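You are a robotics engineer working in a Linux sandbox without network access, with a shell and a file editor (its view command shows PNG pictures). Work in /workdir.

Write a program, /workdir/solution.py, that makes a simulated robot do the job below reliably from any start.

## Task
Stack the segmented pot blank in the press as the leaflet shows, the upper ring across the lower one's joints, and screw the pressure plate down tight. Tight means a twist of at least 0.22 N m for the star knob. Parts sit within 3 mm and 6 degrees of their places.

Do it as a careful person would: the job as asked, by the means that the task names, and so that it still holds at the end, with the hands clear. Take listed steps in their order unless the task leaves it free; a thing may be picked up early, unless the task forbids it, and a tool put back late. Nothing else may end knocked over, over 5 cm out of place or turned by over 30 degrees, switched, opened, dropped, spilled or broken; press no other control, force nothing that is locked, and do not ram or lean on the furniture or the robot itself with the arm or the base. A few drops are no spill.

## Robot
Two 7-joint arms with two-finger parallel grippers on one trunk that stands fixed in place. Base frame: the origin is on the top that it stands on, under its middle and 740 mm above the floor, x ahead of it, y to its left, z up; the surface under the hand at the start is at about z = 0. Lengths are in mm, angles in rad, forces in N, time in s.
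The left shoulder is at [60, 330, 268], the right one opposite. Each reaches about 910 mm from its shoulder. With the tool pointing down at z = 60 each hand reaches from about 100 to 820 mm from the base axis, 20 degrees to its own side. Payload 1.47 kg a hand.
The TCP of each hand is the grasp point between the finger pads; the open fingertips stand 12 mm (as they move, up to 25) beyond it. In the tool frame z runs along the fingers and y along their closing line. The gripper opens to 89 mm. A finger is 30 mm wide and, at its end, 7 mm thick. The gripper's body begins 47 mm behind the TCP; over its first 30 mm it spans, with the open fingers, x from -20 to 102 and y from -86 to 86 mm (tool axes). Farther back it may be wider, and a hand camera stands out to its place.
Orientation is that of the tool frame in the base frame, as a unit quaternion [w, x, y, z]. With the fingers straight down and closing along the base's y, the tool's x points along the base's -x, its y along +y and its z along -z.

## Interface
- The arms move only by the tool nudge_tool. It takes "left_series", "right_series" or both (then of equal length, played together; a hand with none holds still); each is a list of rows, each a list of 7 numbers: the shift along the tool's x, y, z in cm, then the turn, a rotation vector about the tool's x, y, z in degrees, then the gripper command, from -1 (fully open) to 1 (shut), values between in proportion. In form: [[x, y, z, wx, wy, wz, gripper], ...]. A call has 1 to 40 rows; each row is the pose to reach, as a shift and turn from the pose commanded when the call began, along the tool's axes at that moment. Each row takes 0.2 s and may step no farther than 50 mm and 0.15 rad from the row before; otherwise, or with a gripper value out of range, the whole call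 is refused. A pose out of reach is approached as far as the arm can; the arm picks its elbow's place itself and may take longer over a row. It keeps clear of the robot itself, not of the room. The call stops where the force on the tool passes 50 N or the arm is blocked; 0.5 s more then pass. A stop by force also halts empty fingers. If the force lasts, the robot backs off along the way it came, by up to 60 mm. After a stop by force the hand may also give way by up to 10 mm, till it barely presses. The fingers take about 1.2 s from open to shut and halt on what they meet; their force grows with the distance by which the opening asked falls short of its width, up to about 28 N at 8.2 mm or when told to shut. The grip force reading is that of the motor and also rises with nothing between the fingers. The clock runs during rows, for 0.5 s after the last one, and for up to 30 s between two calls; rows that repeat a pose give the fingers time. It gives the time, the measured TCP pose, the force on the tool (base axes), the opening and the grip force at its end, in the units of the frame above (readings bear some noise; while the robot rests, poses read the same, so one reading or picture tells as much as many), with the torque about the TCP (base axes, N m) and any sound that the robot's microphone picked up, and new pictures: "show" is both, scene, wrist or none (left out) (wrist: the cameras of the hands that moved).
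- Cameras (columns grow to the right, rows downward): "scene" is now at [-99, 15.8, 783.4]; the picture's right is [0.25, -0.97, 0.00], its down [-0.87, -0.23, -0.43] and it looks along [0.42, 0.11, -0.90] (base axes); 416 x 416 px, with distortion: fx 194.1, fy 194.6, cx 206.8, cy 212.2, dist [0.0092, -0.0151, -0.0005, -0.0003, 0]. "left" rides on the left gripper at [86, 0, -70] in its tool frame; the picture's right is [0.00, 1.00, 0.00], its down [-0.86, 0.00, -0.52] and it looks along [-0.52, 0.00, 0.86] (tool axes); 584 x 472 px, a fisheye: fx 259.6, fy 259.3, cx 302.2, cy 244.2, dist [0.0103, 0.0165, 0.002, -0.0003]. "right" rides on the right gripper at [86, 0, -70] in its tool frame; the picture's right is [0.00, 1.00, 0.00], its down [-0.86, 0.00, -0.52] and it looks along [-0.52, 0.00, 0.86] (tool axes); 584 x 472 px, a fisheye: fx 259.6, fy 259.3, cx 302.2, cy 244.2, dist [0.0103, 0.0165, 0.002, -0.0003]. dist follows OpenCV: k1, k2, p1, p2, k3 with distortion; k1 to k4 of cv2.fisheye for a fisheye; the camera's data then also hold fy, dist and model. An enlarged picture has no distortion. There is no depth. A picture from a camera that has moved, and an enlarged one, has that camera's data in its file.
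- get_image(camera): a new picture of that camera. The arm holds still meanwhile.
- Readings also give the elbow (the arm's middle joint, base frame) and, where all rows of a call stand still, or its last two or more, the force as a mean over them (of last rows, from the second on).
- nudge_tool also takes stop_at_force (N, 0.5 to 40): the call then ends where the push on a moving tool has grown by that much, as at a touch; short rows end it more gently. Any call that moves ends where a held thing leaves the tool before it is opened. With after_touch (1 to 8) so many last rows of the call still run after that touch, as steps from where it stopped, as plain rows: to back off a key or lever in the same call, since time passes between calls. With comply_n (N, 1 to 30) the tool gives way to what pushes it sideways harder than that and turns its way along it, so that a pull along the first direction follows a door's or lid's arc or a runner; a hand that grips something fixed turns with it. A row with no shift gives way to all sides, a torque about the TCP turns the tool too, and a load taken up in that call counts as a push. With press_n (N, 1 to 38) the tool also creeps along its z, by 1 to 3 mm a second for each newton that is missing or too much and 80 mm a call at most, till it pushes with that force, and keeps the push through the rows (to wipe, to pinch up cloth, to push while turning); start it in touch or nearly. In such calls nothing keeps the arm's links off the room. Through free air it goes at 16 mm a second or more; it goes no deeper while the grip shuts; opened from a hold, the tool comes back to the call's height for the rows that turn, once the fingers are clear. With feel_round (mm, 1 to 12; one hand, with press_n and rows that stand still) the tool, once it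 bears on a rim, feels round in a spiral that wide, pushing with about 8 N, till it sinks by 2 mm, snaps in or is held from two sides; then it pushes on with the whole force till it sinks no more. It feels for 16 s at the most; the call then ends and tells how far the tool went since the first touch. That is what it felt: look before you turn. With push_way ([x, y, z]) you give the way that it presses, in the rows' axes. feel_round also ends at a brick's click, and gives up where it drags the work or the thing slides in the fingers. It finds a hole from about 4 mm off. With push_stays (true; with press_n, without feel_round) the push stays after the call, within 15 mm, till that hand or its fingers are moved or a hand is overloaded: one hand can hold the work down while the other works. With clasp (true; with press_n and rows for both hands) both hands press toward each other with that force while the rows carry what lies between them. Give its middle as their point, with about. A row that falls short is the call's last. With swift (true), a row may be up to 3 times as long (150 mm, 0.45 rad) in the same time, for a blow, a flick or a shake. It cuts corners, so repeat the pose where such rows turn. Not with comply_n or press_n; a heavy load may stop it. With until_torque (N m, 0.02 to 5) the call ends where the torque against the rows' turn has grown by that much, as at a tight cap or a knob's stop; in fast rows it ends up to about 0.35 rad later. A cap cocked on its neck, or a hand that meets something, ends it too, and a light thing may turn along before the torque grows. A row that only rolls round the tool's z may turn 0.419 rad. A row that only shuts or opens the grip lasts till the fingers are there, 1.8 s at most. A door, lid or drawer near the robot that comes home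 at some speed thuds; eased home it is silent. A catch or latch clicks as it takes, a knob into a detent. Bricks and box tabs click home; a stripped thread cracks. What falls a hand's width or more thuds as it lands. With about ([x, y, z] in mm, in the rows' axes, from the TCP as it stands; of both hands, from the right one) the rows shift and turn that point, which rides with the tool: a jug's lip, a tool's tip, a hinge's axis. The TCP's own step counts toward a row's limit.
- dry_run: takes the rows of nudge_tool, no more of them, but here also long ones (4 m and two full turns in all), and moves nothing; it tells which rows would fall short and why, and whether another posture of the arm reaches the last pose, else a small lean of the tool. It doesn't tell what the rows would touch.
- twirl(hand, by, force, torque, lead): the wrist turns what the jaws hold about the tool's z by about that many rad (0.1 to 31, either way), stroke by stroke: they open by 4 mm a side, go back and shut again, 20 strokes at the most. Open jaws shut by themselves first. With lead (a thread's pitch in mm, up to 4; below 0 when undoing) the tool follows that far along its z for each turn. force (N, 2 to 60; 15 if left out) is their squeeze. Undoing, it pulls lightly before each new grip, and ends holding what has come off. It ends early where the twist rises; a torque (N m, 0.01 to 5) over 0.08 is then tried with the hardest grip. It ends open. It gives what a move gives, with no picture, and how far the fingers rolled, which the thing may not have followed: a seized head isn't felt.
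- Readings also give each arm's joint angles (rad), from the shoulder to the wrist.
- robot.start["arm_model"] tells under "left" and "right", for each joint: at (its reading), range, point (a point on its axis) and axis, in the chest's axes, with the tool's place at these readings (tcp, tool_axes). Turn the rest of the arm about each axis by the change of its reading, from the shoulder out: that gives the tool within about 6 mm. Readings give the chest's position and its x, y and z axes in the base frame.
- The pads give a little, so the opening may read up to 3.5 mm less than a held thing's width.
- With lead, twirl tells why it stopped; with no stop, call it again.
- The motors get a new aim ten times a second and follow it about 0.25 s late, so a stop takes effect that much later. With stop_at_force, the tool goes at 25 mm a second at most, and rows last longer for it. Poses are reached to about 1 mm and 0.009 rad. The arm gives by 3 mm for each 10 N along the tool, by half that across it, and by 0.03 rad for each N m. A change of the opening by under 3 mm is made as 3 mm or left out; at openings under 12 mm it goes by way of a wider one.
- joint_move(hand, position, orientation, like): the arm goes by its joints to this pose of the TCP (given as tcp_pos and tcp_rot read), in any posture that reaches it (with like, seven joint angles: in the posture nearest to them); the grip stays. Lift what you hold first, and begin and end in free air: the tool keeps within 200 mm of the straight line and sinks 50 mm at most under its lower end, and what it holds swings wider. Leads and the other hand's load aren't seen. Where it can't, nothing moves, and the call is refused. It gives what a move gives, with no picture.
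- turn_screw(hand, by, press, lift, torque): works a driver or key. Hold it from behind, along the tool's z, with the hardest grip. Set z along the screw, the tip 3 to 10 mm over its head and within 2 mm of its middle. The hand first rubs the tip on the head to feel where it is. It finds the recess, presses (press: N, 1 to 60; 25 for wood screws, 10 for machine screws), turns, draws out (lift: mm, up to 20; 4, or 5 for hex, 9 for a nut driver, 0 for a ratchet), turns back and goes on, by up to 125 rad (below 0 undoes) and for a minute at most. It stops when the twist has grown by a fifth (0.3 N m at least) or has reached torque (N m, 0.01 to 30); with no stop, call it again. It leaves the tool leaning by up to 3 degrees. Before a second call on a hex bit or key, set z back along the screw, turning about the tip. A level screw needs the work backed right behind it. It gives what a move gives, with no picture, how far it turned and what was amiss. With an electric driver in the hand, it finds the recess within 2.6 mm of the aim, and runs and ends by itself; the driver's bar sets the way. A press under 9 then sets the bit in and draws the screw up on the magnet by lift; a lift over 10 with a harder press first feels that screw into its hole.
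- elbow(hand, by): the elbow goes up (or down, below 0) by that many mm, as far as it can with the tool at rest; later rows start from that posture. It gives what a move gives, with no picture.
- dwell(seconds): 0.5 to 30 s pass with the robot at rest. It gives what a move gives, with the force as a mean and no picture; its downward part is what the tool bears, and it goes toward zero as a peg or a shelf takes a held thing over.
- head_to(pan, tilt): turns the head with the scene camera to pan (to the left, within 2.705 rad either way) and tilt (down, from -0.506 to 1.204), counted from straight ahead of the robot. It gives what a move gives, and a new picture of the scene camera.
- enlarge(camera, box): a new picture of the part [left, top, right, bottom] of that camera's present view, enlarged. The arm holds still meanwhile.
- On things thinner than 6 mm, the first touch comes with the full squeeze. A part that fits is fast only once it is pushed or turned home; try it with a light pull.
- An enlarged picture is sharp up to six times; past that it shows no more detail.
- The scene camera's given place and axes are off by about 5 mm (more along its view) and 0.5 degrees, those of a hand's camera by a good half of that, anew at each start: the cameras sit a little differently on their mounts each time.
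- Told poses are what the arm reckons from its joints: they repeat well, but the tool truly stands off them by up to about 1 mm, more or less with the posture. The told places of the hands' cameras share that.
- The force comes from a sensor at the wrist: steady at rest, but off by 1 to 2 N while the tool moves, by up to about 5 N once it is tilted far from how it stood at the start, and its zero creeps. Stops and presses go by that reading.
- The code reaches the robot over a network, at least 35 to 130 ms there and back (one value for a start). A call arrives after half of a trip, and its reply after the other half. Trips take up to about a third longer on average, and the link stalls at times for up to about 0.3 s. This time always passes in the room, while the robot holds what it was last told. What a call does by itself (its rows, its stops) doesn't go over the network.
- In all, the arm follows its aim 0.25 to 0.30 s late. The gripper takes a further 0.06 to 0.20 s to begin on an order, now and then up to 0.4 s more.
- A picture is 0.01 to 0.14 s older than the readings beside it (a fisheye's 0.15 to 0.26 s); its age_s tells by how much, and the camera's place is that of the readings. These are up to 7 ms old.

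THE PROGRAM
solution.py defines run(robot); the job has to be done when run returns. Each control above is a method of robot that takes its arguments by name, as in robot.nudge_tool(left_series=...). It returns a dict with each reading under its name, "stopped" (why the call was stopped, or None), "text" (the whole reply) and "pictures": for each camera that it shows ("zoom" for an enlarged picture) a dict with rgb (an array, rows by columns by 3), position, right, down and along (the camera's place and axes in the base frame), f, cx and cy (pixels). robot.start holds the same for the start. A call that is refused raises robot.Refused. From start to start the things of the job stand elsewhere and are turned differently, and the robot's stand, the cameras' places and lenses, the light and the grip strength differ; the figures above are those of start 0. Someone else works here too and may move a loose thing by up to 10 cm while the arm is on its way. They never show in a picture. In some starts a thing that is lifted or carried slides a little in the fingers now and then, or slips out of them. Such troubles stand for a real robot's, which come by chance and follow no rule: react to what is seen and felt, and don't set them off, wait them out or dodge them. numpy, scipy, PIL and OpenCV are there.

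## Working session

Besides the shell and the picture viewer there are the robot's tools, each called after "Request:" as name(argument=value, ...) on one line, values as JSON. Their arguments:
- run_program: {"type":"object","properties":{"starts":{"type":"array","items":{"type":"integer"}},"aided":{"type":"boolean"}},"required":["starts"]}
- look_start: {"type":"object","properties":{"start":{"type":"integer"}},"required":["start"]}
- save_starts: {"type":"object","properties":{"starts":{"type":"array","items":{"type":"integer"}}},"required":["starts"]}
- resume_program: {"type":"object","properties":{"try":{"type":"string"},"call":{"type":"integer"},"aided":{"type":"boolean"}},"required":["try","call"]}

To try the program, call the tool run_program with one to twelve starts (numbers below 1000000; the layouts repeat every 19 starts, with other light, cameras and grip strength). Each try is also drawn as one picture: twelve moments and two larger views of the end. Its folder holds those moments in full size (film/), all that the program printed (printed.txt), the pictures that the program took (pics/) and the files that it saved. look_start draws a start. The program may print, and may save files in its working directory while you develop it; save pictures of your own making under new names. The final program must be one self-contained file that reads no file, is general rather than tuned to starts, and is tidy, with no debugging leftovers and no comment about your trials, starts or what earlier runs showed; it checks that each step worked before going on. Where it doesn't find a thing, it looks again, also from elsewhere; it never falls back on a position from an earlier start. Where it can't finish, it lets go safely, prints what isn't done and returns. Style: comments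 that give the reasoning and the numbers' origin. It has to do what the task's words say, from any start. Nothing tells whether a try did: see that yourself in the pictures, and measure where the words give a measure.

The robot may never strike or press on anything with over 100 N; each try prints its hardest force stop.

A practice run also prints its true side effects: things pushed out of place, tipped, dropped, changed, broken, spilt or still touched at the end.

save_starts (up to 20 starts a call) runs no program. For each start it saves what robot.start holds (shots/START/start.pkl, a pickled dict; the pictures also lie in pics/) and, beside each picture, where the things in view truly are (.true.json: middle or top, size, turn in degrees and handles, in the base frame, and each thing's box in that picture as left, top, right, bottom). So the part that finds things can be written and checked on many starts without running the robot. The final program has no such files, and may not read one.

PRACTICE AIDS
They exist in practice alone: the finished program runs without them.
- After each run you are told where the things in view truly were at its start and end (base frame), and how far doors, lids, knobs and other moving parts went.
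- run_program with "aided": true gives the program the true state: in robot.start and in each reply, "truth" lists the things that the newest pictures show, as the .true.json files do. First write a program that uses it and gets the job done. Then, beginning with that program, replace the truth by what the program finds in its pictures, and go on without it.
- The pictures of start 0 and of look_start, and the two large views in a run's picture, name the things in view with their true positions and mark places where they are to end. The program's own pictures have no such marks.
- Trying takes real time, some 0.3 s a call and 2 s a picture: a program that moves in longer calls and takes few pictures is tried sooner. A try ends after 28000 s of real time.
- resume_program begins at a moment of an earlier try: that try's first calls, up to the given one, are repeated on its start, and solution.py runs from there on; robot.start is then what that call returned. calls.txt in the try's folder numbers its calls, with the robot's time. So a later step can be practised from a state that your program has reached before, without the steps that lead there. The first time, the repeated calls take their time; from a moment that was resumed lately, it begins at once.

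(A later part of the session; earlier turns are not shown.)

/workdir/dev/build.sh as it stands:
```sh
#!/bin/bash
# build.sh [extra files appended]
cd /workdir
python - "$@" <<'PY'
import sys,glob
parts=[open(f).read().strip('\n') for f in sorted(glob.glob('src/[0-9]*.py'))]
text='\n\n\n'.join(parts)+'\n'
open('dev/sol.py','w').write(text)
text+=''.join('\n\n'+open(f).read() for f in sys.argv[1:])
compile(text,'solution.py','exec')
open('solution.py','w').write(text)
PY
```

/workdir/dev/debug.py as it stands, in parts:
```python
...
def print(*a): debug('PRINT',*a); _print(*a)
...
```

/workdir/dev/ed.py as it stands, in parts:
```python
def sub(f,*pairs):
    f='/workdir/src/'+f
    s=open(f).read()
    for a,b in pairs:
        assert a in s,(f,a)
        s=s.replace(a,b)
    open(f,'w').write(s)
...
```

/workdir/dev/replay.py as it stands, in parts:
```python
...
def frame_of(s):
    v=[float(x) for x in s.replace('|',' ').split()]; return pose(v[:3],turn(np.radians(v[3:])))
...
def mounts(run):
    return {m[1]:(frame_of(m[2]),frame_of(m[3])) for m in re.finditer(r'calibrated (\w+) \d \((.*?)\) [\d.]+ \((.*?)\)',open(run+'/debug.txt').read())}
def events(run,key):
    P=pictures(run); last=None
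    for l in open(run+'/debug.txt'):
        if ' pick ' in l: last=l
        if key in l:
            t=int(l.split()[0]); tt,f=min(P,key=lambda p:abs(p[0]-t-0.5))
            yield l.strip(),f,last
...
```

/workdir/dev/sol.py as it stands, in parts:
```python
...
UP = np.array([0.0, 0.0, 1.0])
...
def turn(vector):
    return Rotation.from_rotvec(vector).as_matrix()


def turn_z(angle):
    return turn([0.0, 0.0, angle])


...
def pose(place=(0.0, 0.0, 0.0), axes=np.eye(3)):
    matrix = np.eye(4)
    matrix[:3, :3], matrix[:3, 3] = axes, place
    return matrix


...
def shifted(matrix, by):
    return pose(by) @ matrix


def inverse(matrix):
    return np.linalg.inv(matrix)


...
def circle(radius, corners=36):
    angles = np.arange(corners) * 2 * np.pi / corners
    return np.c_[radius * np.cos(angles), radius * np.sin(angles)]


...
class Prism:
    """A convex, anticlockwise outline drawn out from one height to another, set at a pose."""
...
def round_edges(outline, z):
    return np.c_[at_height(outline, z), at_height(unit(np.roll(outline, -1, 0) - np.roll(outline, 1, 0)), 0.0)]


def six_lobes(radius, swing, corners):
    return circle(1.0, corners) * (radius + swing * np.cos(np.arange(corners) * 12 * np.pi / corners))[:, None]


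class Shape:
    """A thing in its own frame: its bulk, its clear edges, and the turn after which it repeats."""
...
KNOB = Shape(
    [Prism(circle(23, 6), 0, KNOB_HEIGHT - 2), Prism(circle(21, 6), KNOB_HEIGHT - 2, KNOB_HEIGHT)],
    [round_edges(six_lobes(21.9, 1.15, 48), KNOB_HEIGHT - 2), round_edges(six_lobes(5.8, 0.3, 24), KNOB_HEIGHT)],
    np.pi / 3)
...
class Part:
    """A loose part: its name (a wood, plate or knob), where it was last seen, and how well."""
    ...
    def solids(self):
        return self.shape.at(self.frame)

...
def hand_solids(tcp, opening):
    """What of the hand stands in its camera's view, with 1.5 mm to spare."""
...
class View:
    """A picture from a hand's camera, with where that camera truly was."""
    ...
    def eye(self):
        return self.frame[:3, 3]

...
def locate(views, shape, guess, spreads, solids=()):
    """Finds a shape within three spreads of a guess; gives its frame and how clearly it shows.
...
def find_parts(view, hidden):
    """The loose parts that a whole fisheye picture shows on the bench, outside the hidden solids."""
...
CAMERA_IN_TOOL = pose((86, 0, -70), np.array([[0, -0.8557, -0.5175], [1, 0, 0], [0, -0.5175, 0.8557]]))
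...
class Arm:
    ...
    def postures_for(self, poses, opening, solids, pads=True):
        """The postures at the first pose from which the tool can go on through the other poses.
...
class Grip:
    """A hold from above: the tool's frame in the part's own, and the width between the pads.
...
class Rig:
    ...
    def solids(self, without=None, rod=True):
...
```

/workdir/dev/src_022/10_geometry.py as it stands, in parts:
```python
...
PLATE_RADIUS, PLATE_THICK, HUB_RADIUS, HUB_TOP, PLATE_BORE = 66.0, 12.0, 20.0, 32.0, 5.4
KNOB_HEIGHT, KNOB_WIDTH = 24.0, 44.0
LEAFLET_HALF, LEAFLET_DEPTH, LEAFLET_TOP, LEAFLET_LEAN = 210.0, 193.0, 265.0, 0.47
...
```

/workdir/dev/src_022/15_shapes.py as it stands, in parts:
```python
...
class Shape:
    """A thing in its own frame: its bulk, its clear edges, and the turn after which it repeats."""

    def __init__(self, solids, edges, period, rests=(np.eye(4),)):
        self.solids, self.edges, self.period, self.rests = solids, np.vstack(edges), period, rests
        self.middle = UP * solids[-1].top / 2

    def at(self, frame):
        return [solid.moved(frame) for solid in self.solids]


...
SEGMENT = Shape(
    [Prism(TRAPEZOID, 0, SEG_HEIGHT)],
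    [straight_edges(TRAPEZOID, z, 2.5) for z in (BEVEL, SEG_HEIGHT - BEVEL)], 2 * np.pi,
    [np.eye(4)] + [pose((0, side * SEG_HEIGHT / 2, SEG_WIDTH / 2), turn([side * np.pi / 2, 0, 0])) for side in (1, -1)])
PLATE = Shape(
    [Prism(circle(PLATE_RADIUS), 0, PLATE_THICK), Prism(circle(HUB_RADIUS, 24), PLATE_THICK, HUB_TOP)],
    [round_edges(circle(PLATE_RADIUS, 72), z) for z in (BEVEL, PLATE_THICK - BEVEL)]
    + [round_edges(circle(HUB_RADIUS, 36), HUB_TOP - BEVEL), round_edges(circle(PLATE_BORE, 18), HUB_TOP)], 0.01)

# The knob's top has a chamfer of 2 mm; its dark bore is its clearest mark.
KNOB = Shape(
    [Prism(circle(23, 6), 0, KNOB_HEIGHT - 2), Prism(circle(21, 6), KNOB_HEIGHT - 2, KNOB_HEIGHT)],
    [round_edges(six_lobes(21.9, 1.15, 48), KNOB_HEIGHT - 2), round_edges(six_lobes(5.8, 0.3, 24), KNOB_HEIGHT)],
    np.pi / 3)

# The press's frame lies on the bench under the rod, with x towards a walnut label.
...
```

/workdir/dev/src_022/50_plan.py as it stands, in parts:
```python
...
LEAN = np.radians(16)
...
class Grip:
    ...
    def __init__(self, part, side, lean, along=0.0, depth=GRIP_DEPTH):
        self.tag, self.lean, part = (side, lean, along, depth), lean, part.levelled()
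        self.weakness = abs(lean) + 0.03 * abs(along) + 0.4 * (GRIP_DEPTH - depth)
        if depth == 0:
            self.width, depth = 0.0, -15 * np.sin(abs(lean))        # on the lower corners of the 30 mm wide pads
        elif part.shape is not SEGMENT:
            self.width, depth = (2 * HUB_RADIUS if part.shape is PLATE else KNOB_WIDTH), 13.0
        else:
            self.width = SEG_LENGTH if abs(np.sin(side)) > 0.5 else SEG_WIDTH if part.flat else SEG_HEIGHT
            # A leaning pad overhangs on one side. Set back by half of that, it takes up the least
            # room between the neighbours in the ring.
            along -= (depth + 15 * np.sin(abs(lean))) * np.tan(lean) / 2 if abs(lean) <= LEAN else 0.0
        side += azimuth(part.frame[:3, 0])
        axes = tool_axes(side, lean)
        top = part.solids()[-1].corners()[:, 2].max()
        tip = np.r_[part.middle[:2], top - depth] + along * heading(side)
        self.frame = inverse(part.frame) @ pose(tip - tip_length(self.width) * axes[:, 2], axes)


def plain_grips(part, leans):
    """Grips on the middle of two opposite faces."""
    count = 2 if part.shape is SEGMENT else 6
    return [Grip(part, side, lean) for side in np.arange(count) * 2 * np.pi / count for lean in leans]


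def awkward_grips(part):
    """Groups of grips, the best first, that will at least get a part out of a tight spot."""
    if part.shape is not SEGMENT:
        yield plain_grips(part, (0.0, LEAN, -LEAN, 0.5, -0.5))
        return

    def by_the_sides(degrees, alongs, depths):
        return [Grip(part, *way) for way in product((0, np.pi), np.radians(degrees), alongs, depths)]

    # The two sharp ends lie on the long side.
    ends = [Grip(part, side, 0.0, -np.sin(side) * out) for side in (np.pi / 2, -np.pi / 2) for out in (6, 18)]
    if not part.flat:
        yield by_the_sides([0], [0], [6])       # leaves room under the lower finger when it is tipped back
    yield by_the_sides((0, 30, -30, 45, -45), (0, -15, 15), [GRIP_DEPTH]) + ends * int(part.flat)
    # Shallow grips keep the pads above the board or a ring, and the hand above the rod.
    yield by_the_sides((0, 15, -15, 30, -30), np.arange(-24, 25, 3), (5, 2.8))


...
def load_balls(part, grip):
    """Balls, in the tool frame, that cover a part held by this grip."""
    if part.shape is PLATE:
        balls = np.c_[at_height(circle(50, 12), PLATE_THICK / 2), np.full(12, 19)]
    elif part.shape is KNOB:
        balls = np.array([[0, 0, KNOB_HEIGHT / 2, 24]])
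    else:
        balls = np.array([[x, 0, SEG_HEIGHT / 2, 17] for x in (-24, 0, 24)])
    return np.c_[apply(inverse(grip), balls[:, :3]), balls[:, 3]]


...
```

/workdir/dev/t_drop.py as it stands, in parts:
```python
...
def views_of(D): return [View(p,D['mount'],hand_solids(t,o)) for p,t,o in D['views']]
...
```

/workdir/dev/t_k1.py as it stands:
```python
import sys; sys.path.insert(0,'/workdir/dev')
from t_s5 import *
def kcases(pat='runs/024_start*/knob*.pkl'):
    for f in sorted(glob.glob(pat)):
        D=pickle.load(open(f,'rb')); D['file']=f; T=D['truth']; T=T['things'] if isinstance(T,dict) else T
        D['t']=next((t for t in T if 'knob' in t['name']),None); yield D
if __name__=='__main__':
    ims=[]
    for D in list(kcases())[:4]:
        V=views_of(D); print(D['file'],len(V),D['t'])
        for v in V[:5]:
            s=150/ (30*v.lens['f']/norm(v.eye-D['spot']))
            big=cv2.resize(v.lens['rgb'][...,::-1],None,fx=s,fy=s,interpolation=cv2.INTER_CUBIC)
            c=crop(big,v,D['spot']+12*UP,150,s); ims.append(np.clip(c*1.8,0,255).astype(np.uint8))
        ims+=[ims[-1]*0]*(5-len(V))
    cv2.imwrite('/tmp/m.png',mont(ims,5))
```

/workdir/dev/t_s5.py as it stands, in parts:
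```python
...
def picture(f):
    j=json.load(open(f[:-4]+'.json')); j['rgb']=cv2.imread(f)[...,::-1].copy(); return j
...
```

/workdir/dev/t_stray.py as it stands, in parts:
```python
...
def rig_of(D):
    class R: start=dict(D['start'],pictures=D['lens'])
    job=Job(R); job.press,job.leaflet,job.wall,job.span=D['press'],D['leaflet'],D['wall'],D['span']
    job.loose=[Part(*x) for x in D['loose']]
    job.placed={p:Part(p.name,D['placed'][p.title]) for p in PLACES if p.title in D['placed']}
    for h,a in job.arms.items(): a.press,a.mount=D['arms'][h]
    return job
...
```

View /tmp/m.png

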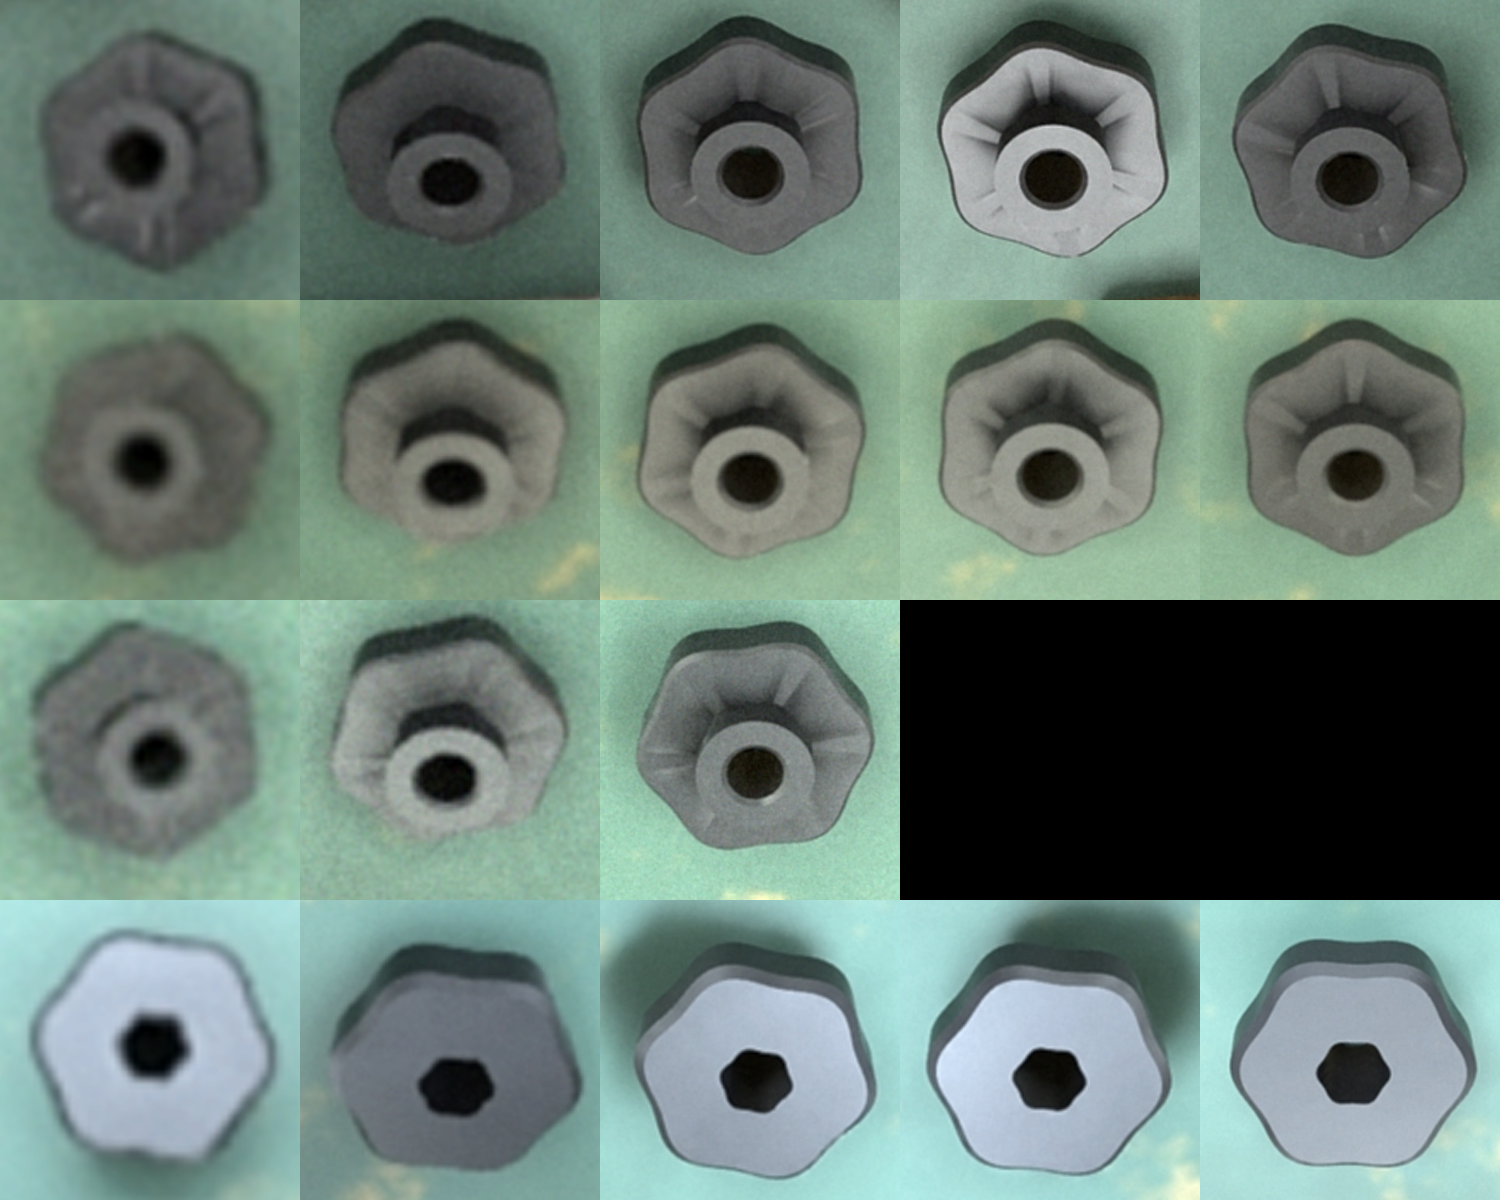

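```bash
cd /workdir && cat dev/t_stray.py | head -30; cat dev/t_drop.py | head -30; cat dev/replay.py | head -50; cat dev/mkresume.py dev/resume.py
```

```text
import sys; sys.path.insert(0,'/workdir/dev')
from t_drop import *
from scipy.ndimage import map_coordinates
ALL=dict(COLOURS,bench=(0,0,0),paper=(0.2,0.05,0.7))
def evidence(view,name,same):
    misfits={k:norm((view.colours-c)*COLOUR_WEIGHTS) for k,c in ALL.items()}
    own=misfits.pop(name)
    e=np.clip((np.min(list(misfits.values()),axis=0)-own)/0.05,-1,1).astype(np.float32)
    return np.where(view.cover(same,2),np.minimum(e,0),e)
def rig_of(D):
    class R: start=dict(D['start'],pictures=D['lens'])
    job=Job(R); job.press,job.leaflet,job.wall,job.span=D['press'],D['leaflet'],D['wall'],D['span']
    job.loose=[Part(*x) for x in D['loose']]
    job.placed={p:Part(p.name,D['placed'][p.title]) for p in PLACES if p.title in D['placed']}
    for h,a in job.arms.items(): a.press,a.mount=D['arms'][h]
    return job
if __name__=='__main__':
    ims=[]
    for D in cases():
        U=[t for t in unknown(D) if t['name'].startswith(D['name'])]
        if U[0]['centre'][2]<13: continue
        job=rig_of(D); v=views_of(D)[0]
        same=[s for p in [*job.loose,*job.placed.values()] if p.name==D['name'] for s in p.solids()]
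        e=evidence(v,D['name'],same)
        big=cv2.resize(v.lens['rgb'][...,::-1],None,fx=1.5,fy=1.5); E=cv2.resize(np.dstack([(e*127+128).astype(np.uint8)]*3),None,fx=1.5,fy=1.5)
        ims+=[crop(big,v,D['press'][:3,3]+20*UP,140,1.5),crop(E,v,D['press'][:3,3]+20*UP,140,1.5)]
    cv2.imwrite('/tmp/m.png',mont(ims,6))
import sys; sys.path.insert(0,'/workdir/dev')
from replay import *
from mont import mont
def cases():
    for f in sorted(glob.glob('/workdir/runs/02[01]_start*/drop*.pkl')):
        D=pickle.load(open(f,'rb')); D['file']=f
        yield D
def views_of(D): return [View(p,D['mount'],hand_solids(t,o)) for p,t,o in D['views']]
def unknown(D):
    known=[Part(*x).middle for x in D['loose']]+[Part('walnut',f).middle for f in D['placed'].values()]
    T=D['truth']; T=T['things'] if isinstance(T,dict) else T
    return [t for t in T if 'segment' in t['name'] and min(norm(np.array(known)-t['centre']))>12]
if __name__=='__main__':
    ims=[]
    for D in cases():
        U=[t for t in unknown(D) if t['name'].startswith(D['name'])]
        print(D['file'][14:],D['name'],len(D['views']),[(np.round(np.array(t['centre'])-D['press'][:3,3]).tolist(),t['yaw'],t['tilt']) for t in U])
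        if U and U[0]['centre'][2]>13: ims.append(cv2.resize(D['views'][1][0]['rgb'][...,::-1],(420,420)))
    cv2.imwrite('/tmp/m.png',mont(ims,4))
"""Matches debug lines of a run with its pictures."""
import sys,re; sys.path.insert(0,'/workdir/dev')
from t_detect import *
def frame_of(s):
    v=[float(x) for x in s.replace('|',' ').split()]; return pose(v[:3],turn(np.radians(v[3:])))
def pictures(run):
    calls=[l.split() for l in open(run+'/calls.txt')]
    times=[float(c[1]) for c in calls if c[3] in('get_image','enlarge')]
    files=sorted((f for f in glob.glob(run+'/pics/*.png') if not os.path.basename(f).startswith('000_')),key=lambda f:int(os.path.basename(f).split('_')[0]))
    assert len(times)==len(files),(len(times),len(files))
    return list(zip(times,files))
def mounts(run):
    return {m[1]:(frame_of(m[2]),frame_of(m[3])) for m in re.finditer(r'calibrated (\w+) \d \((.*?)\) [\d.]+ \((.*?)\)',open(run+'/debug.txt').read())}
def events(run,key):
    P=pictures(run); last=None
    for l in open(run+'/debug.txt'):
        if ' pick ' in l: last=l
        if key in l:
            t=int(l.split()[0]); tt,f=min(P,key=lambda p:abs(p[0]-t-0.5))
            yield l.strip(),f,last
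def draw(view,shape,frame,col=(0,255,0),solids=(),scale=3,img=None):
    if img is None: img=cv2.resize(view.lens['rgb'][...,::-1],None,fx=scale,fy=scale,interpolation=cv2.INTER_CUBIC)
    pts=apply(frame,shape.edges[:,:3]); pts=pts[view.shows(pts,[*shape.at(frame),*solids])]
    for p in (view.pixels(pts)+0.5)*scale-0.5: cv2.circle(img,tuple(np.round(p).astype(int).tolist()),1,col,-1)
    return img
def crop(img,view,pt,r,scale=3):
    c=(view.pixels(pt)*scale).astype(int); img=cv2.copyMakeBorder(img,r,r,r,r,cv2.BORDER_CONSTANT); return img[c[1]:c[1]+2*r,c[0]:c[0]+2*r]
"""mkresume.py run time [body file]: writes dev/resume.py and prints the call to resume from."""
import sys,base64,zlib; sys.path.insert(0,'/workdir/dev')
from replay import *
run,t=sys.argv[1],int(sys.argv[2]); s=int(run.split('start')[1].strip('/'))
f='%s/state_%04d.pkl'%(run,t)
if os.path.exists(f): S=pickle.load(open(f,'rb'))
else:
    M=mounts(run); P=M['left'][0]; L=[x for x in truth(s) if x['name']=='leaflet'][0]
    S=dict(press=P,leaflet=level_pose(L['centre'][0]-96.5,L['centre'][1],0,0),span=P[1,3]+np.array([-500.,500]),
      loose=[('knob',level_pose(*x['centre'][:2],0,np.radians(x['yaw'])),3.) for x in truth(s) if 'knob' in x['name']],
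      placed={p.title:P@p.frame for p in [*LOWER_RING,*UPPER_RING,PLATE_PLACE]},arms={h:(*M[h],None,52.,False) for h in HANDS})
st=start(s); S['model']=st['arm_model']; S['pictures']={h:dict(st['pictures'][h],rgb=np.zeros((472,584,0))) for h in HANDS}
blob=base64.b64encode(zlib.compress(pickle.dumps(S))).decode()
body=open(sys.argv[3]).read() if len(sys.argv)>3 else '    job.work()\n'
open('/workdir/dev/resume.py','w').write('''
def run(robot):
    import pickle,base64,zlib
    S=pickle.loads(zlib.decompress(base64.b64decode("%s")))
    class Proxy:
        def __getattr__(self,k): return getattr(robot,k)
    proxy=Proxy(); proxy.start=dict(robot.start,arm_model=S['model'],pictures=S['pictures'])
    job=Job(proxy); job.press,job.leaflet,job.span=S['press'],S['leaflet'],S['span']
    job.loose=[Part(*x) for x in S['loose']]
    job.placed={p:Part(p.name,S['placed'][p.title]) for p in [*LOWER_RING,*UPPER_RING,PLATE_PLACE,KNOB_PLACE] if p.title in S['placed']}
    for h,a in job.arms.items():
        a.press,a.mount,aim,a.asked_opening,a.parked=S['arms'][h]
        if aim is not None: a.aim=aim
        else: a.asked_opening=a.opening; a.parked=np.abs(a.posture-PARKED).max()<0.3
'''%blob+body)
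print([l.strip() for l in open(run+'/calls.txt') if t-2<=float(l.split()[1])<t+2])

def run(robot):
    import pickle,base64,zlib
    S=pickle.loads(zlib.decompress(base64.b64decode("eJzNWH10FNUV34TdhBSKCgoB07JwCEbKV8O30r6pkU7Il9FWSntiw2R3NrNhsrvszJJdAV2hEFOHHiwTTwLYQxtoGijYUqsins7aUJDPNqQpQj2CCBFPsITGttmeKH3zPvZkN7vLJNBzfH8k8+69793f7953396ZoLneM96Exjo1R7F4vLwkqcpYl6/aE5hZbnN7+ZnVPlF2cl4vF1CVkeVe3uZ2SbLXZ5PVrapiQZaqku6yY5OtaqFpo5qXUqHWqk+oOYUpheZC8yZVsCgWuxzw8PqiVMdCte55rB+mpCxWS0pKCm7Cgf4UmmS1oi4viGF1A1PM2NYIxzkfQ6YD7ObooyePiVmWcL/4oxuoEIaSLvKcQ+RlVTAL6TozISOa1z1JkKJRFoxBEmtXEIs0gd0tkJolD+eKAzN1IwJ5Nwrb22tDKDwXggxaZBHdbolXn1IV80qXuyIpyzMT0iaF08+D+mdv7m99+JNodBcdDJFr1I5ocHQuxuZraCxZZjie1qqckuYRORtvV/WTO9Xh9EqytYYTXT7ZKvGV1bxLtrodVlngraK7hvdavU5XpYE0/mYxcahR1yhyYT8TDZjaJTxwMQRzE+ijCSoPSHqB2W+PiXnmj8ePaX/jrdgQIyYHvZSJFm1nMs29k0yycUqqOY/ID5FHS9Hyq0+/1qWZ0b4XozPirGGIHFA7qlfGle344OR37wyPqSQjt0OkGQMEFgI4ishSmSFyjdpFMLyQlX1q3ohQLLSbaFwfJBGcEA9n53wrh0hkH4l0GAG4MIAIkWv7/p8ZoTVyW0xeIaG+QRBTH43kbBE5eCUmJaUJUjIkJkmvLZ/HY4RIHyHw65iQn5jy+71fbfAzRA76YohiNqUJgFIijxojkvzaMsikl4R8b0zInaOeqb33fokhcq035vDt1FM2fsYApJ9HVYlBJsmuLYM8yH4k0qHI9RrduYQG/NA49PHLZQlwDjIjSa+twREB0YAHEBnwO7MDFVF26M4QSXZtGSRC79fdCU4WkWvUjupT9D9xamRIJyv5tWWQSRpGCJoTVDv9BaF2VK8kqBGKcFBMRqH3BJ+Xt8IWTOaH1BzHtPGmWDtjXdVjhgD7FDPnrZZQp2gWeYes5ggjkoFu29W4Iwzzu4Cx3J+7uwxs3tDw3K4XyjQEak57ZP6lrGB6N7SrCaxNeXm7CFAFOzo1uq64YNL2RfVixA6v//AWPS8GXcIyBXheJ8MXLa+zUtBxJ0F9+r3cRT3Qy/GmVfOqG8TI2Th1Uh8+hsgBtYsK9ZxI7oOJUmIEdTJ8ny3AUc0OqFnuhjKN/CdR6YnMP99edLoP2lX8aYR1++aD30RHpTFM9RqVUzusPzj4qPoUS7Xbzov9Dob+lMrJ8JUohwUfWdaNW9/+I1YrWj/2yH2Tm1lw4KUXm8v+cogF4ZrRE159fTpLd2dBb/sPNtZufZ8NpR7vWHP0P2t4mDPOVam/XeXou4WGux998cHnt8B3GPzAI6kpd9nNt++7wDKmQMflpg0P8IlttT2n/3HX4t9dYZmMJW+lNLlmJbP9b63z2vTLPJSeDy51rClPYAtRetxOl0xRMiWEDyPvxA+UIW9EXdyJKgCqm1BSWcZb2k+9fLp+Ek9BaRF9eFzP3Tas9k0h0nzqZfUhtI0htT+AtmJDmQ4CwrMXq3lY/36nRDlGchZ50Lr7kQBXxtZ+LXVkAQuujrbocY7mCL7dnbb5jTePslpey7TZT+ZyMas7j9594sEf/gw+PH3XlpcONbJgwvxLXVl5M3BeOv3iZCGjA6qPgHvh/ixQV+yx/7F3YYLV0b6ZiuIzN1r6WI0+AOqbV9Ik0WnnEcs6PHhlmGzzqDg6fkw1lEmD99QiHHolQ3a7xXLOz0ciRBmx2kMYe8QzJhGRUrtodQRcBG4EpY/eZLDQhGbs6/rRpgbrV1jtfL56mG39Mqy73bucZ+fOgjXRNVWD55gFbe2t3BjmMRb8a8v32vwzFrKM5dU229z1Gi+0fLHrSzgQW1mh5JWVQG0+iQ9/SAyS/HlO9Dv8SyVcbyHXfHL4V7X2U9fsx9LQ6hu4SJhVCtrPkHotheb/mKgd/0YLIL1DCYsKRJVF1+Xs/Z1fD7PgQrn7zMR/Xommpx0beaD+4w9+y4K/Lfn58dCG0Sz4ZJn46cRJuGpAx3t6taSx4Frb6+OWXxrPam3zfrU88I1zWH3Nue+R1mPXWe2cv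tbVwGonq54J/31yG1afX/U+NDgM95wif+cnPcWsVrxOy3/2xE+x7ydQlc+KU9C8cLhfNQlHUDTW9JFM+LvIHcf04FAL7wyon4qzUmZfaT4LiBPsMSKN2BHXtwTk8ynDPU6bDJsv1M8Im/VfrOEet+SUne54HwCHwcmo6G+uwuh4X1wzEYkxEoN9TQihf8Ja8qkQl238/Xvh6r6WG2eKKxjSdXSDGXlZXZfmP0S+TtrdNYnA6YvfXJkR3lnZRRZNA+92f1rw/U0X8WILJ7rjtsV0NbUmEADZTUOrUxwqrBV81ympNj+ceT9EVOEsAGeuTegswxDpM89clF2I2CnF/eyLfVpH/WF247TMjaBoQd23VlzZQnyvAFzuk7OntczBvkl7oaQ7nJLAB3jYx3GVfLmksuCdv37W89qSXyjDvJVxvrsWv5tSnJ9aaKpFnZMJNbFCvZFU6/FADZ+6Gifyqh9/8324xmAiMQNbJJE0sYYS+cifHR0fVXWB/NK+TOlsBdiz/vGlLweNJpJa42NQAMhuyHXVPSno1vvCZfIYaj+3VU2E+JInsmoKNNFT6fPN/B8SbN1R")))
    class Proxy:
        def __getattr__(self,k): return getattr(robot,k)
    proxy=Proxy(); proxy.start=dict(robot.start,arm_model=S['model'],pictures=S['pictures'])
    job=Job(proxy); job.press,job.leaflet,job.span=S['press'],S['leaflet'],S['span']
    job.loose=[Part(*x) for x in S['loose']]
    job.placed={p:Part(p.name,S['placed'][p.title]) for p in [*LOWER_RING,*UPPER_RING,PLATE_PLACE,KNOB_PLACE] if p.title in S['placed']}
    for h,a in job.arms.items():
        a.press,a.mount,aim,a.asked_opening,a.parked=S['arms'][h]
        if aim is not None: a.aim=aim
        else: a.asked_opening=a.opening; a.parked=np.abs(a.posture-PARKED).max()<0.3
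    a=job.arms['left']; a.asked_opening=0; debug('at',a.posture.round(2).tolist(),a.opening)
    def go(q,like=True):
        T=a.kinematics.tool_poses(np.array([q]))[0]; x,y,z,w=Rotation.from_matrix(T[:3,:3]).as_quat().tolist()
        kw=dict(like=list(map(float,q))) if like else {}
        try:
            r=robot.joint_move(hand='left',position=T[:3,3].tolist(),orientation=[w,x,y,z],**kw); a.read(r); debug('ok',like,np.round(q,2).tolist(),a.posture.round(2).tolist()); return True
        except robot.Refused as e: debug('refused',like,np.round(q,2).tolist(),str(e)); return False
    A=a.posture.copy()
    A=np.array([0.3,-0.18,0.12,2.5,1.28,-0.34,0.01]); go(A)
    for j,d in ((4,1.0),(4,-0.6),(4,-0.8),(4,-1.0),(4,-1.3),(4,-2.0),(6,1.5),(6,-1.5),(0,0.9),(5,-0.5),(5,0.9),(5,1.3)):
        if go(A+d*np.eye(7)[j]): go(A)
    A=np.array([0.9,-0.3,0.12,2.3,1.28,0.5,0.01]); go(A)
    for j,d in ((4,-0.6),(4,-1.0),(4,-1.3)):
        if go(A+d*np.eye(7)[j]): go(A)
```

```bash
cd /workdir && cat > dev/t_k3.py <<'E'
import sys; sys.path.insert(0,'/workdir/dev')
from t_k1 import *
BOSS=11.
def flipped(zs=(11,),boss=True,bore=True):
    E=[round_edges(six_lobes(21.9,1.15,48),z) for z in zs]
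    if boss: E.append(round_edges(circle(11,24),24))
    if bore: E.append(round_edges(circle(5.5,24),24))
    return Shape([Prism(circle(23,6),0,11),Prism(circle(11,12),11,24)],E,np.pi/3)
SH={'up':KNOB,'f11':flipped(),'f10':flipped((10,)),'f10nb':flipped((10,),False),'f2+10':flipped((2,10))}
def test(v,frame,tag):
    out=[]
    for k,s in SH.items():
        f,c=locate([v],s,frame,(4,4,1e-3,1e-5,1e-5,0.07)); out.append('%s %.2f'%(k,c))
    print(tag,*out)
for D in kcases():
    V=views_of(D)
    for v in V[1:2]:
        P=[p for p in find_parts(v,[]) if p.name=='knob']
        W=[p for p in find_parts(V[0],[]) if p.name=='knob']
        if not P: print(D['file'],'not found'); P=W
        if not P: continue
        print(D['file'],D['t']['tilt'],(P[0].middle-D['spot']).round(1),round(P[0].doubt,2),[((w.middle-D['spot']).round(1),round(w.doubt,2)) for w in W])
        test(v,P[0].frame,'   ')
for run in sorted(glob.glob('runs/019_start*')):
    M=mounts(run)
    for l,f,last in events(run,' pick knob '):
        hand=l.split()[3]; p=picture(f); axes=Rotation.from_matrix(np.c_[p['right'],p['down'],p['along']]).as_matrix()
        v=View(p,M[hand][1] if hand in M else np.eye(4),hand_solids(pose(p['position'],axes)@inverse(CAMERA_IN_TOOL),61))
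        fr=frame_of(re.findall(r'\((.*?)\)',l)[-1]); test(v,fr,run)
E
python dev/t_k3.py
```

```text
runs/024_start0/knob0.pkl not found
runs/024_start0/knob0.pkl 180 [-0.9  0.6 12. ] 2.0 [(array([-0.9,  0.6, 12. ]), np.float64(2.0))]
    up 1.53 f11 2.03 f10 1.91 f10nb 1.97 f2+10 2.02
runs/024_start12/knob0.pkl not found
runs/024_start12/knob0.pkl 180 [-1.1  0.7 12. ] 2.03 [(array([-1.1,  0.7, 12. ]), np.float64(2.03))]
    up 1.79 f11 1.85 f10 1.77 f10nb 1.89 f2+10 1.79
runs/024_start13/knob0.pkl not found
runs/024_start13/knob0.pkl 180 [-2.3 -2.1 12. ] 2.3 [(array([-2.3, -2.1, 12. ]), np.float64(2.3))]
    up 1.75 f11 1.92 f10 1.85 f10nb 1.97 f2+10 1.87
runs/024_start2/knob0.pkl 0 [ 1.3  3.3 12. ] 2.16 [(array([-0.5,  0.3, 12. ]), np.float64(1.77))]
    up 3.56 f11 1.98 f10 1.91 f10nb 2.44 f2+10 1.81
runs/024_start2/knob1.pkl 0 [ 2.   2.8 12. ] 1.98 [(array([ 0. , -0.2, 12. ]), np.float64(1.81))]
    up 3.48 f11 2.02 f10 2.01 f10nb 2.56 f2+10 1.90
runs/024_start2/knob2.pkl not found
runs/024_start2/knob2.pkl 180 [-0.   0.7 12. ] 2.53 [(array([-0. ,  0.7, 12. ]), np.float64(2.53))]
    up 1.94 f11 2.07 f10 1.90 f10nb 2.01 f2+10 2.04
runs/024_start4/knob0.pkl not found
runs/024_start4/knob0.pkl 180 [-2.  -0.6 12. ] 2.04 [(array([-2. , -0.6, 12. ]), np.float64(2.04))]
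    up 1.67 f11 1.86 f10 1.82 f10nb 1.98 f2+10 1.91
runs/024_start5/knob0.pkl not found
runs/024_start5/knob0.pkl 180 [-0.6 -0.9 12. ] 1.95 [(array([-0.6, -0.9, 12. ]), np.float64(1.95))]
    up 1.67 f11 1.87 f10 1.81 f10nb 1.98 f2+10 1.86
runs/024_start7/knob0.pkl 0 [ 4.4  1.3 12. ] 2.22 [(array([ 0.4, -0.4, 12. ]), np.float64(1.64))]
    up 3.02 f11 1.94 f10 1.95 f10nb 2.48 f2+10 1.81
runs/024_start8/knob0.pkl not found
runs/024_start8/knob0.pkl 180 [-0.7  0.8 12. ] 1.92 [(array([-0.7,  0.8, 12. ]), np.float64(1.92))]
    up 1.11 f11 1.09 f10 1.10 f10nb 1.09 f2+10 1.06
runs/024_start9/knob0.pkl not found
runs/024_start9/knob0.pkl 180 [ 1.4 -0.  12. ] 2.06 [(array([ 1.4, -0. , 12. ]), np.float64(2.06))]
    up 1.89 f11 1.89 f10 1.82 f10nb 1.97 f2+10 1.74
runs/019_start19 up 3.15 f11 1.95 f10 1.93 f10nb 2.49 f2+10 1.81
runs/019_start20 up 2.53 f11 1.87 f10 1.79 f10nb 2.36 f2+10 1.72
runs/019_start20 up 2.93 f11 1.68 f10 1.66 f10nb 2.11 f2+10 1.57
runs/019_start21 up 3.19 f11 2.01 f10 1.98 f10nb 2.63 f2+10 1.87
runs/019_start22 up 3.25 f11 1.90 f10 1.86 f10nb 2.42 f2+10 1.78
runs/019_start23 up 3.09 f11 1.85 f10 1.81 f10nb 2.29 f2+10 1.69
runs/019_start27 up 2.97 f11 1.89 f10 1.85 f10nb 2.33 f2+10 1.72
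runs/019_start28 up 3.09 f11 2.04 f10 2.00 f10nb 2.58 f2+10 1.85
runs/019_start31 up 2.95 f11 1.89 f10 1.86 f10nb 2.40 f2+10 1.79
runs/019_start32 up 3.07 f11 1.85 f10 1.82 f10nb 2.34 f2+10 1.73
runs/019_start33 up 2.82 f11 1.76 f10 1.76 f10nb 2.37 f2+10 1.66
runs/019_start33 up 3.03 f11 1.80 f10 1.76 f10nb 2.22 f2+10 1.62
runs/019_start34 up 3.10 f11 1.91 f10 1.87 f10nb 2.45 f2+10 1.73
runs/019_start35 up 3.26 f11 1.90 f10 1.87 f10nb 2.42 f2+10 1.75
```

```bash
cd /workdir && cp -r src dev/src_024 && python - <<'E'
import sys; sys.path.insert(0,'dev')
from ed import *
sub('10_geometry.py',("KNOB_HEIGHT, KNOB_WIDTH = 24.0, 44.0","KNOB_HEIGHT, KNOB_WIDTH, BOSS_RADIUS = 24.0, 44.0, 11.0"))
sub('15_shapes.py',
('''    """A thing in its own frame: its bulk, its clear edges, and the turn after which it repeats."""

    def __init__(self, solids, edges, period, rests=(np.eye(4),)):
        self.solids, self.edges, self.period, self.rests = solids, np.vstack(edges), period, rests
''','''    """A thing in its own frame: its bulk, its clear edges, and the turn after which it repeats.

    A round one has a handle: how wide it is where the pads take it, and how far down they reach.
    """

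    def __init__(self, solids, edges, period, rests=(np.eye(4),), handle=None):
        self.solids, self.edges, self.period = solids, np.vstack(edges), period
        self.rests, self.handle = rests, handle
'''),
('''round_edges(circle(PLATE_BORE, 18), HUB_TOP)], 0.01)''','''round_edges(circle(PLATE_BORE, 18), HUB_TOP)],
    0.01, handle=(2 * HUB_RADIUS, 13.0))'''),
('''# The knob's top has a chamfer of 2 mm; its dark bore is its clearest mark.
KNOB = Shape(
    [Prism(circle(23, 6), 0, KNOB_HEIGHT - 2), Prism(circle(21, 6), KNOB_HEIGHT - 2, KNOB_HEIGHT)],
    [round_edges(six_lobes(21.9, 1.15, 48), KNOB_HEIGHT - 2), round_edges(six_lobes(5.8, 0.3, 24), KNOB_HEIGHT)],
    np.pi / 3)
''','''# The knob is a star, 11 mm thick and with a chamfer of 2 mm, on a round boss. Its dark bore is its
# clearest mark. One that fell often lies on the star.
STAR = six_lobes(21.9, 1.15, 48)
KNOB = Shape(
    [Prism(circle(23, 6), 0, KNOB_HEIGHT - 2), Prism(circle(21, 6), KNOB_HEIGHT - 2, KNOB_HEIGHT)],
    [round_edges(STAR, KNOB_HEIGHT - 2), round_edges(six_lobes(5.8, 0.3, 24), KNOB_HEIGHT)],
    np.pi / 3, handle=(KNOB_WIDTH, 13.0))
OVERTURNED_KNOB = Shape(
    [Prism(circle(23, 6), 0, 11), Prism(circle(BOSS_RADIUS, 12), 11, KNOB_HEIGHT)],
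    [round_edges(STAR, 11)] + [round_edges(circle(radius, 24), KNOB_HEIGHT) for radius in (5.5, BOSS_RADIUS)],
    np.pi / 3, handle=(2 * BOSS_RADIUS, 7.0))
'''))
sub('50_plan.py',
('''        elif part.shape is not SEGMENT:
            self.width, depth = (2 * HUB_RADIUS if part.shape is PLATE else KNOB_WIDTH), 13.0
''','''        elif part.shape.handle:
            self.width, depth = part.shape.handle
'''),
('''    elif part.shape is KNOB:
        balls''','''    elif part.name == "knob":
        balls'''),
('''    if part.shape is not SEGMENT:
        yield plain_grips(part, (0.0, LEAN, -LEAN, 0.5, -0.5))
''','''    if part.shape.handle:
        yield plain_grips(part, (0.0, LEAN, -LEAN, 0.5, -0.5))
'''),
("by_the_sides((0, 30, -30, 45, -45), (0, -15, 15)","by_the_sides((0, 16, 30, -30, 45, -45), (0, -15, 15)"))
E
grep -n "shape is\|shape_of" src/*.py
```

```text
src/15_shapes.py:84:def shape_of(name):
src/15_shapes.py:92:        self.name, self.frame, self.doubt, self.shape = name, frame, doubt, shape_of(name)
src/15_shapes.py:102:        return self.shape is not SEGMENT or self.frame[2, 2] > abs(self.frame[2, 1])
src/15_shapes.py:119:        reach = max(PLATE_RADIUS if part.shape is PLATE else SEG_WIDTH for part in (self, other))
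src/20_vision.py:274:            name = "plate" if shape is PLATE else "knob"
src/20_vision.py:275:            if shape is SEGMENT:
src/20_vision.py:321:    shape, random, cell = shape_of(name), np.random.default_rng(0), 3.0
src/50_plan.py:77:    count = 2 if part.shape is SEGMENT else 6
src/50_plan.py:146:    if part.shape is PLATE:
src/60_bench.py:131:        spreads = np.r_[np.where(upright, 1e-3, spread), np.where(upright & (part.shape is not PLATE), 0.07, 1e-5)]
src/60_bench.py:145:            if outside or any(twin.doubt < seen.doubt or twin.stray or twin.shape is PLATE and seen.shape is not PLATE
src/70_job.py:74:        room -= PLATE_RADIUS if part.shape is PLATE else SEG_LENGTH / 2
```

```bash
cd /workdir && dev/build.sh && cat > dev/t_h1.py <<'E'
import sys; sys.path.insert(0,'/workdir/dev')
from t_k1 import *
D=next(kcases()); job=rig_of(D); job.loose=[]
L,R=job.arms['left'],job.arms['right']
over=Part('knob',np.eye(4)); over.shape=OVERTURNED_KNOB
g=Grip(over,0,0.); h=Grip(Part('knob',np.eye(4)),0,0.)
for x in (250,320,400):
  for z in (200,280,380):
    out=[]
    for roll in (0,-45,-90,-135,180):
        knob=pose((x,0,z),turn([-np.pi/2,0,0])@turn_z(np.radians(roll)))
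        R.parked=L.parked=False
        a=L.postures_for([shifted(knob@g.frame,[0,80,0]),knob@g.frame],22,job.solids())
        t=knob@pose(24*UP,turn([np.pi,0,0]))@h.frame
        b=R.postures_for([shifted(t,[0,-80,0]),t],60,job.solids())
        out.append('%4.1f/%4.1f'%(a[0][0] if a else -1,b[0][0] if b else -1))
    print(x,z,*out, a and a[0][1].round(2))
E
python dev/t_h1.py
```

```text
250 200  3.7/ 4.1  3.2/ 3.2  3.2/ 1.2  3.8/ 4.1  3.7/ 4.1 [-0.32 -0.27  0.14  3.05  1.41  1.67  1.92]
250 280  4.4/ 4.8  3.3/ 3.2  3.3/ 2.4  6.6/ 6.1  4.7/ 4.9 [ 0.07 -0.77 -0.28  3.1   1.34  1.53  2.38]
250 380  2.3/ 2.5  2.3/ 2.2  2.3/ 1.6  2.3/ 2.6  2.2/ 2.5 [-0.24 -1.02 -0.    2.98  1.47  1.8   2.75]
320 200  1.0/ 1.1  0.9/ 0.9  0.9/ 1.0  1.0/ 1.0  1.0/ 1.1 [-0.35 -0.04  0.22  2.82  1.45  1.63  1.93]
320 280  1.0/ 0.9  1.0/ 1.0  1.0/ 0.9  2.6/ 2.5  1.0/ 0.9 [-0.03 -0.38 -0.11  2.85  1.44  1.62  2.24]
320 380  0.9/ 1.0  0.9/ 1.0  0.9/ 0.9  1.1/ 1.1  0.9/ 1.0 [-0.17 -0.65  0.01  2.77  1.49  1.71  2.58]
400 200  0.9/ 0.9  1.0/ 1.0  1.0/ 1.1  0.9/ 1.0  0.9/ 0.9 [-0.04  0.16 -0.06  2.56  1.48  1.62  2.  ]
400 280  0.9/ 1.0  0.9/ 1.0  0.9/ 1.2  1.4/ 1.4  0.9/ 1.0 [-0.16 -0.09  0.06  2.58  1.49  1.64  2.22]
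400 380  1.0/ 1.0  1.0/ 1.0  1.0/ 1.2  1.2/ 1.2  1.0/ 1.0 [-0.19 -0.32  0.07  2.52  1.52  1.68  2.51]
```

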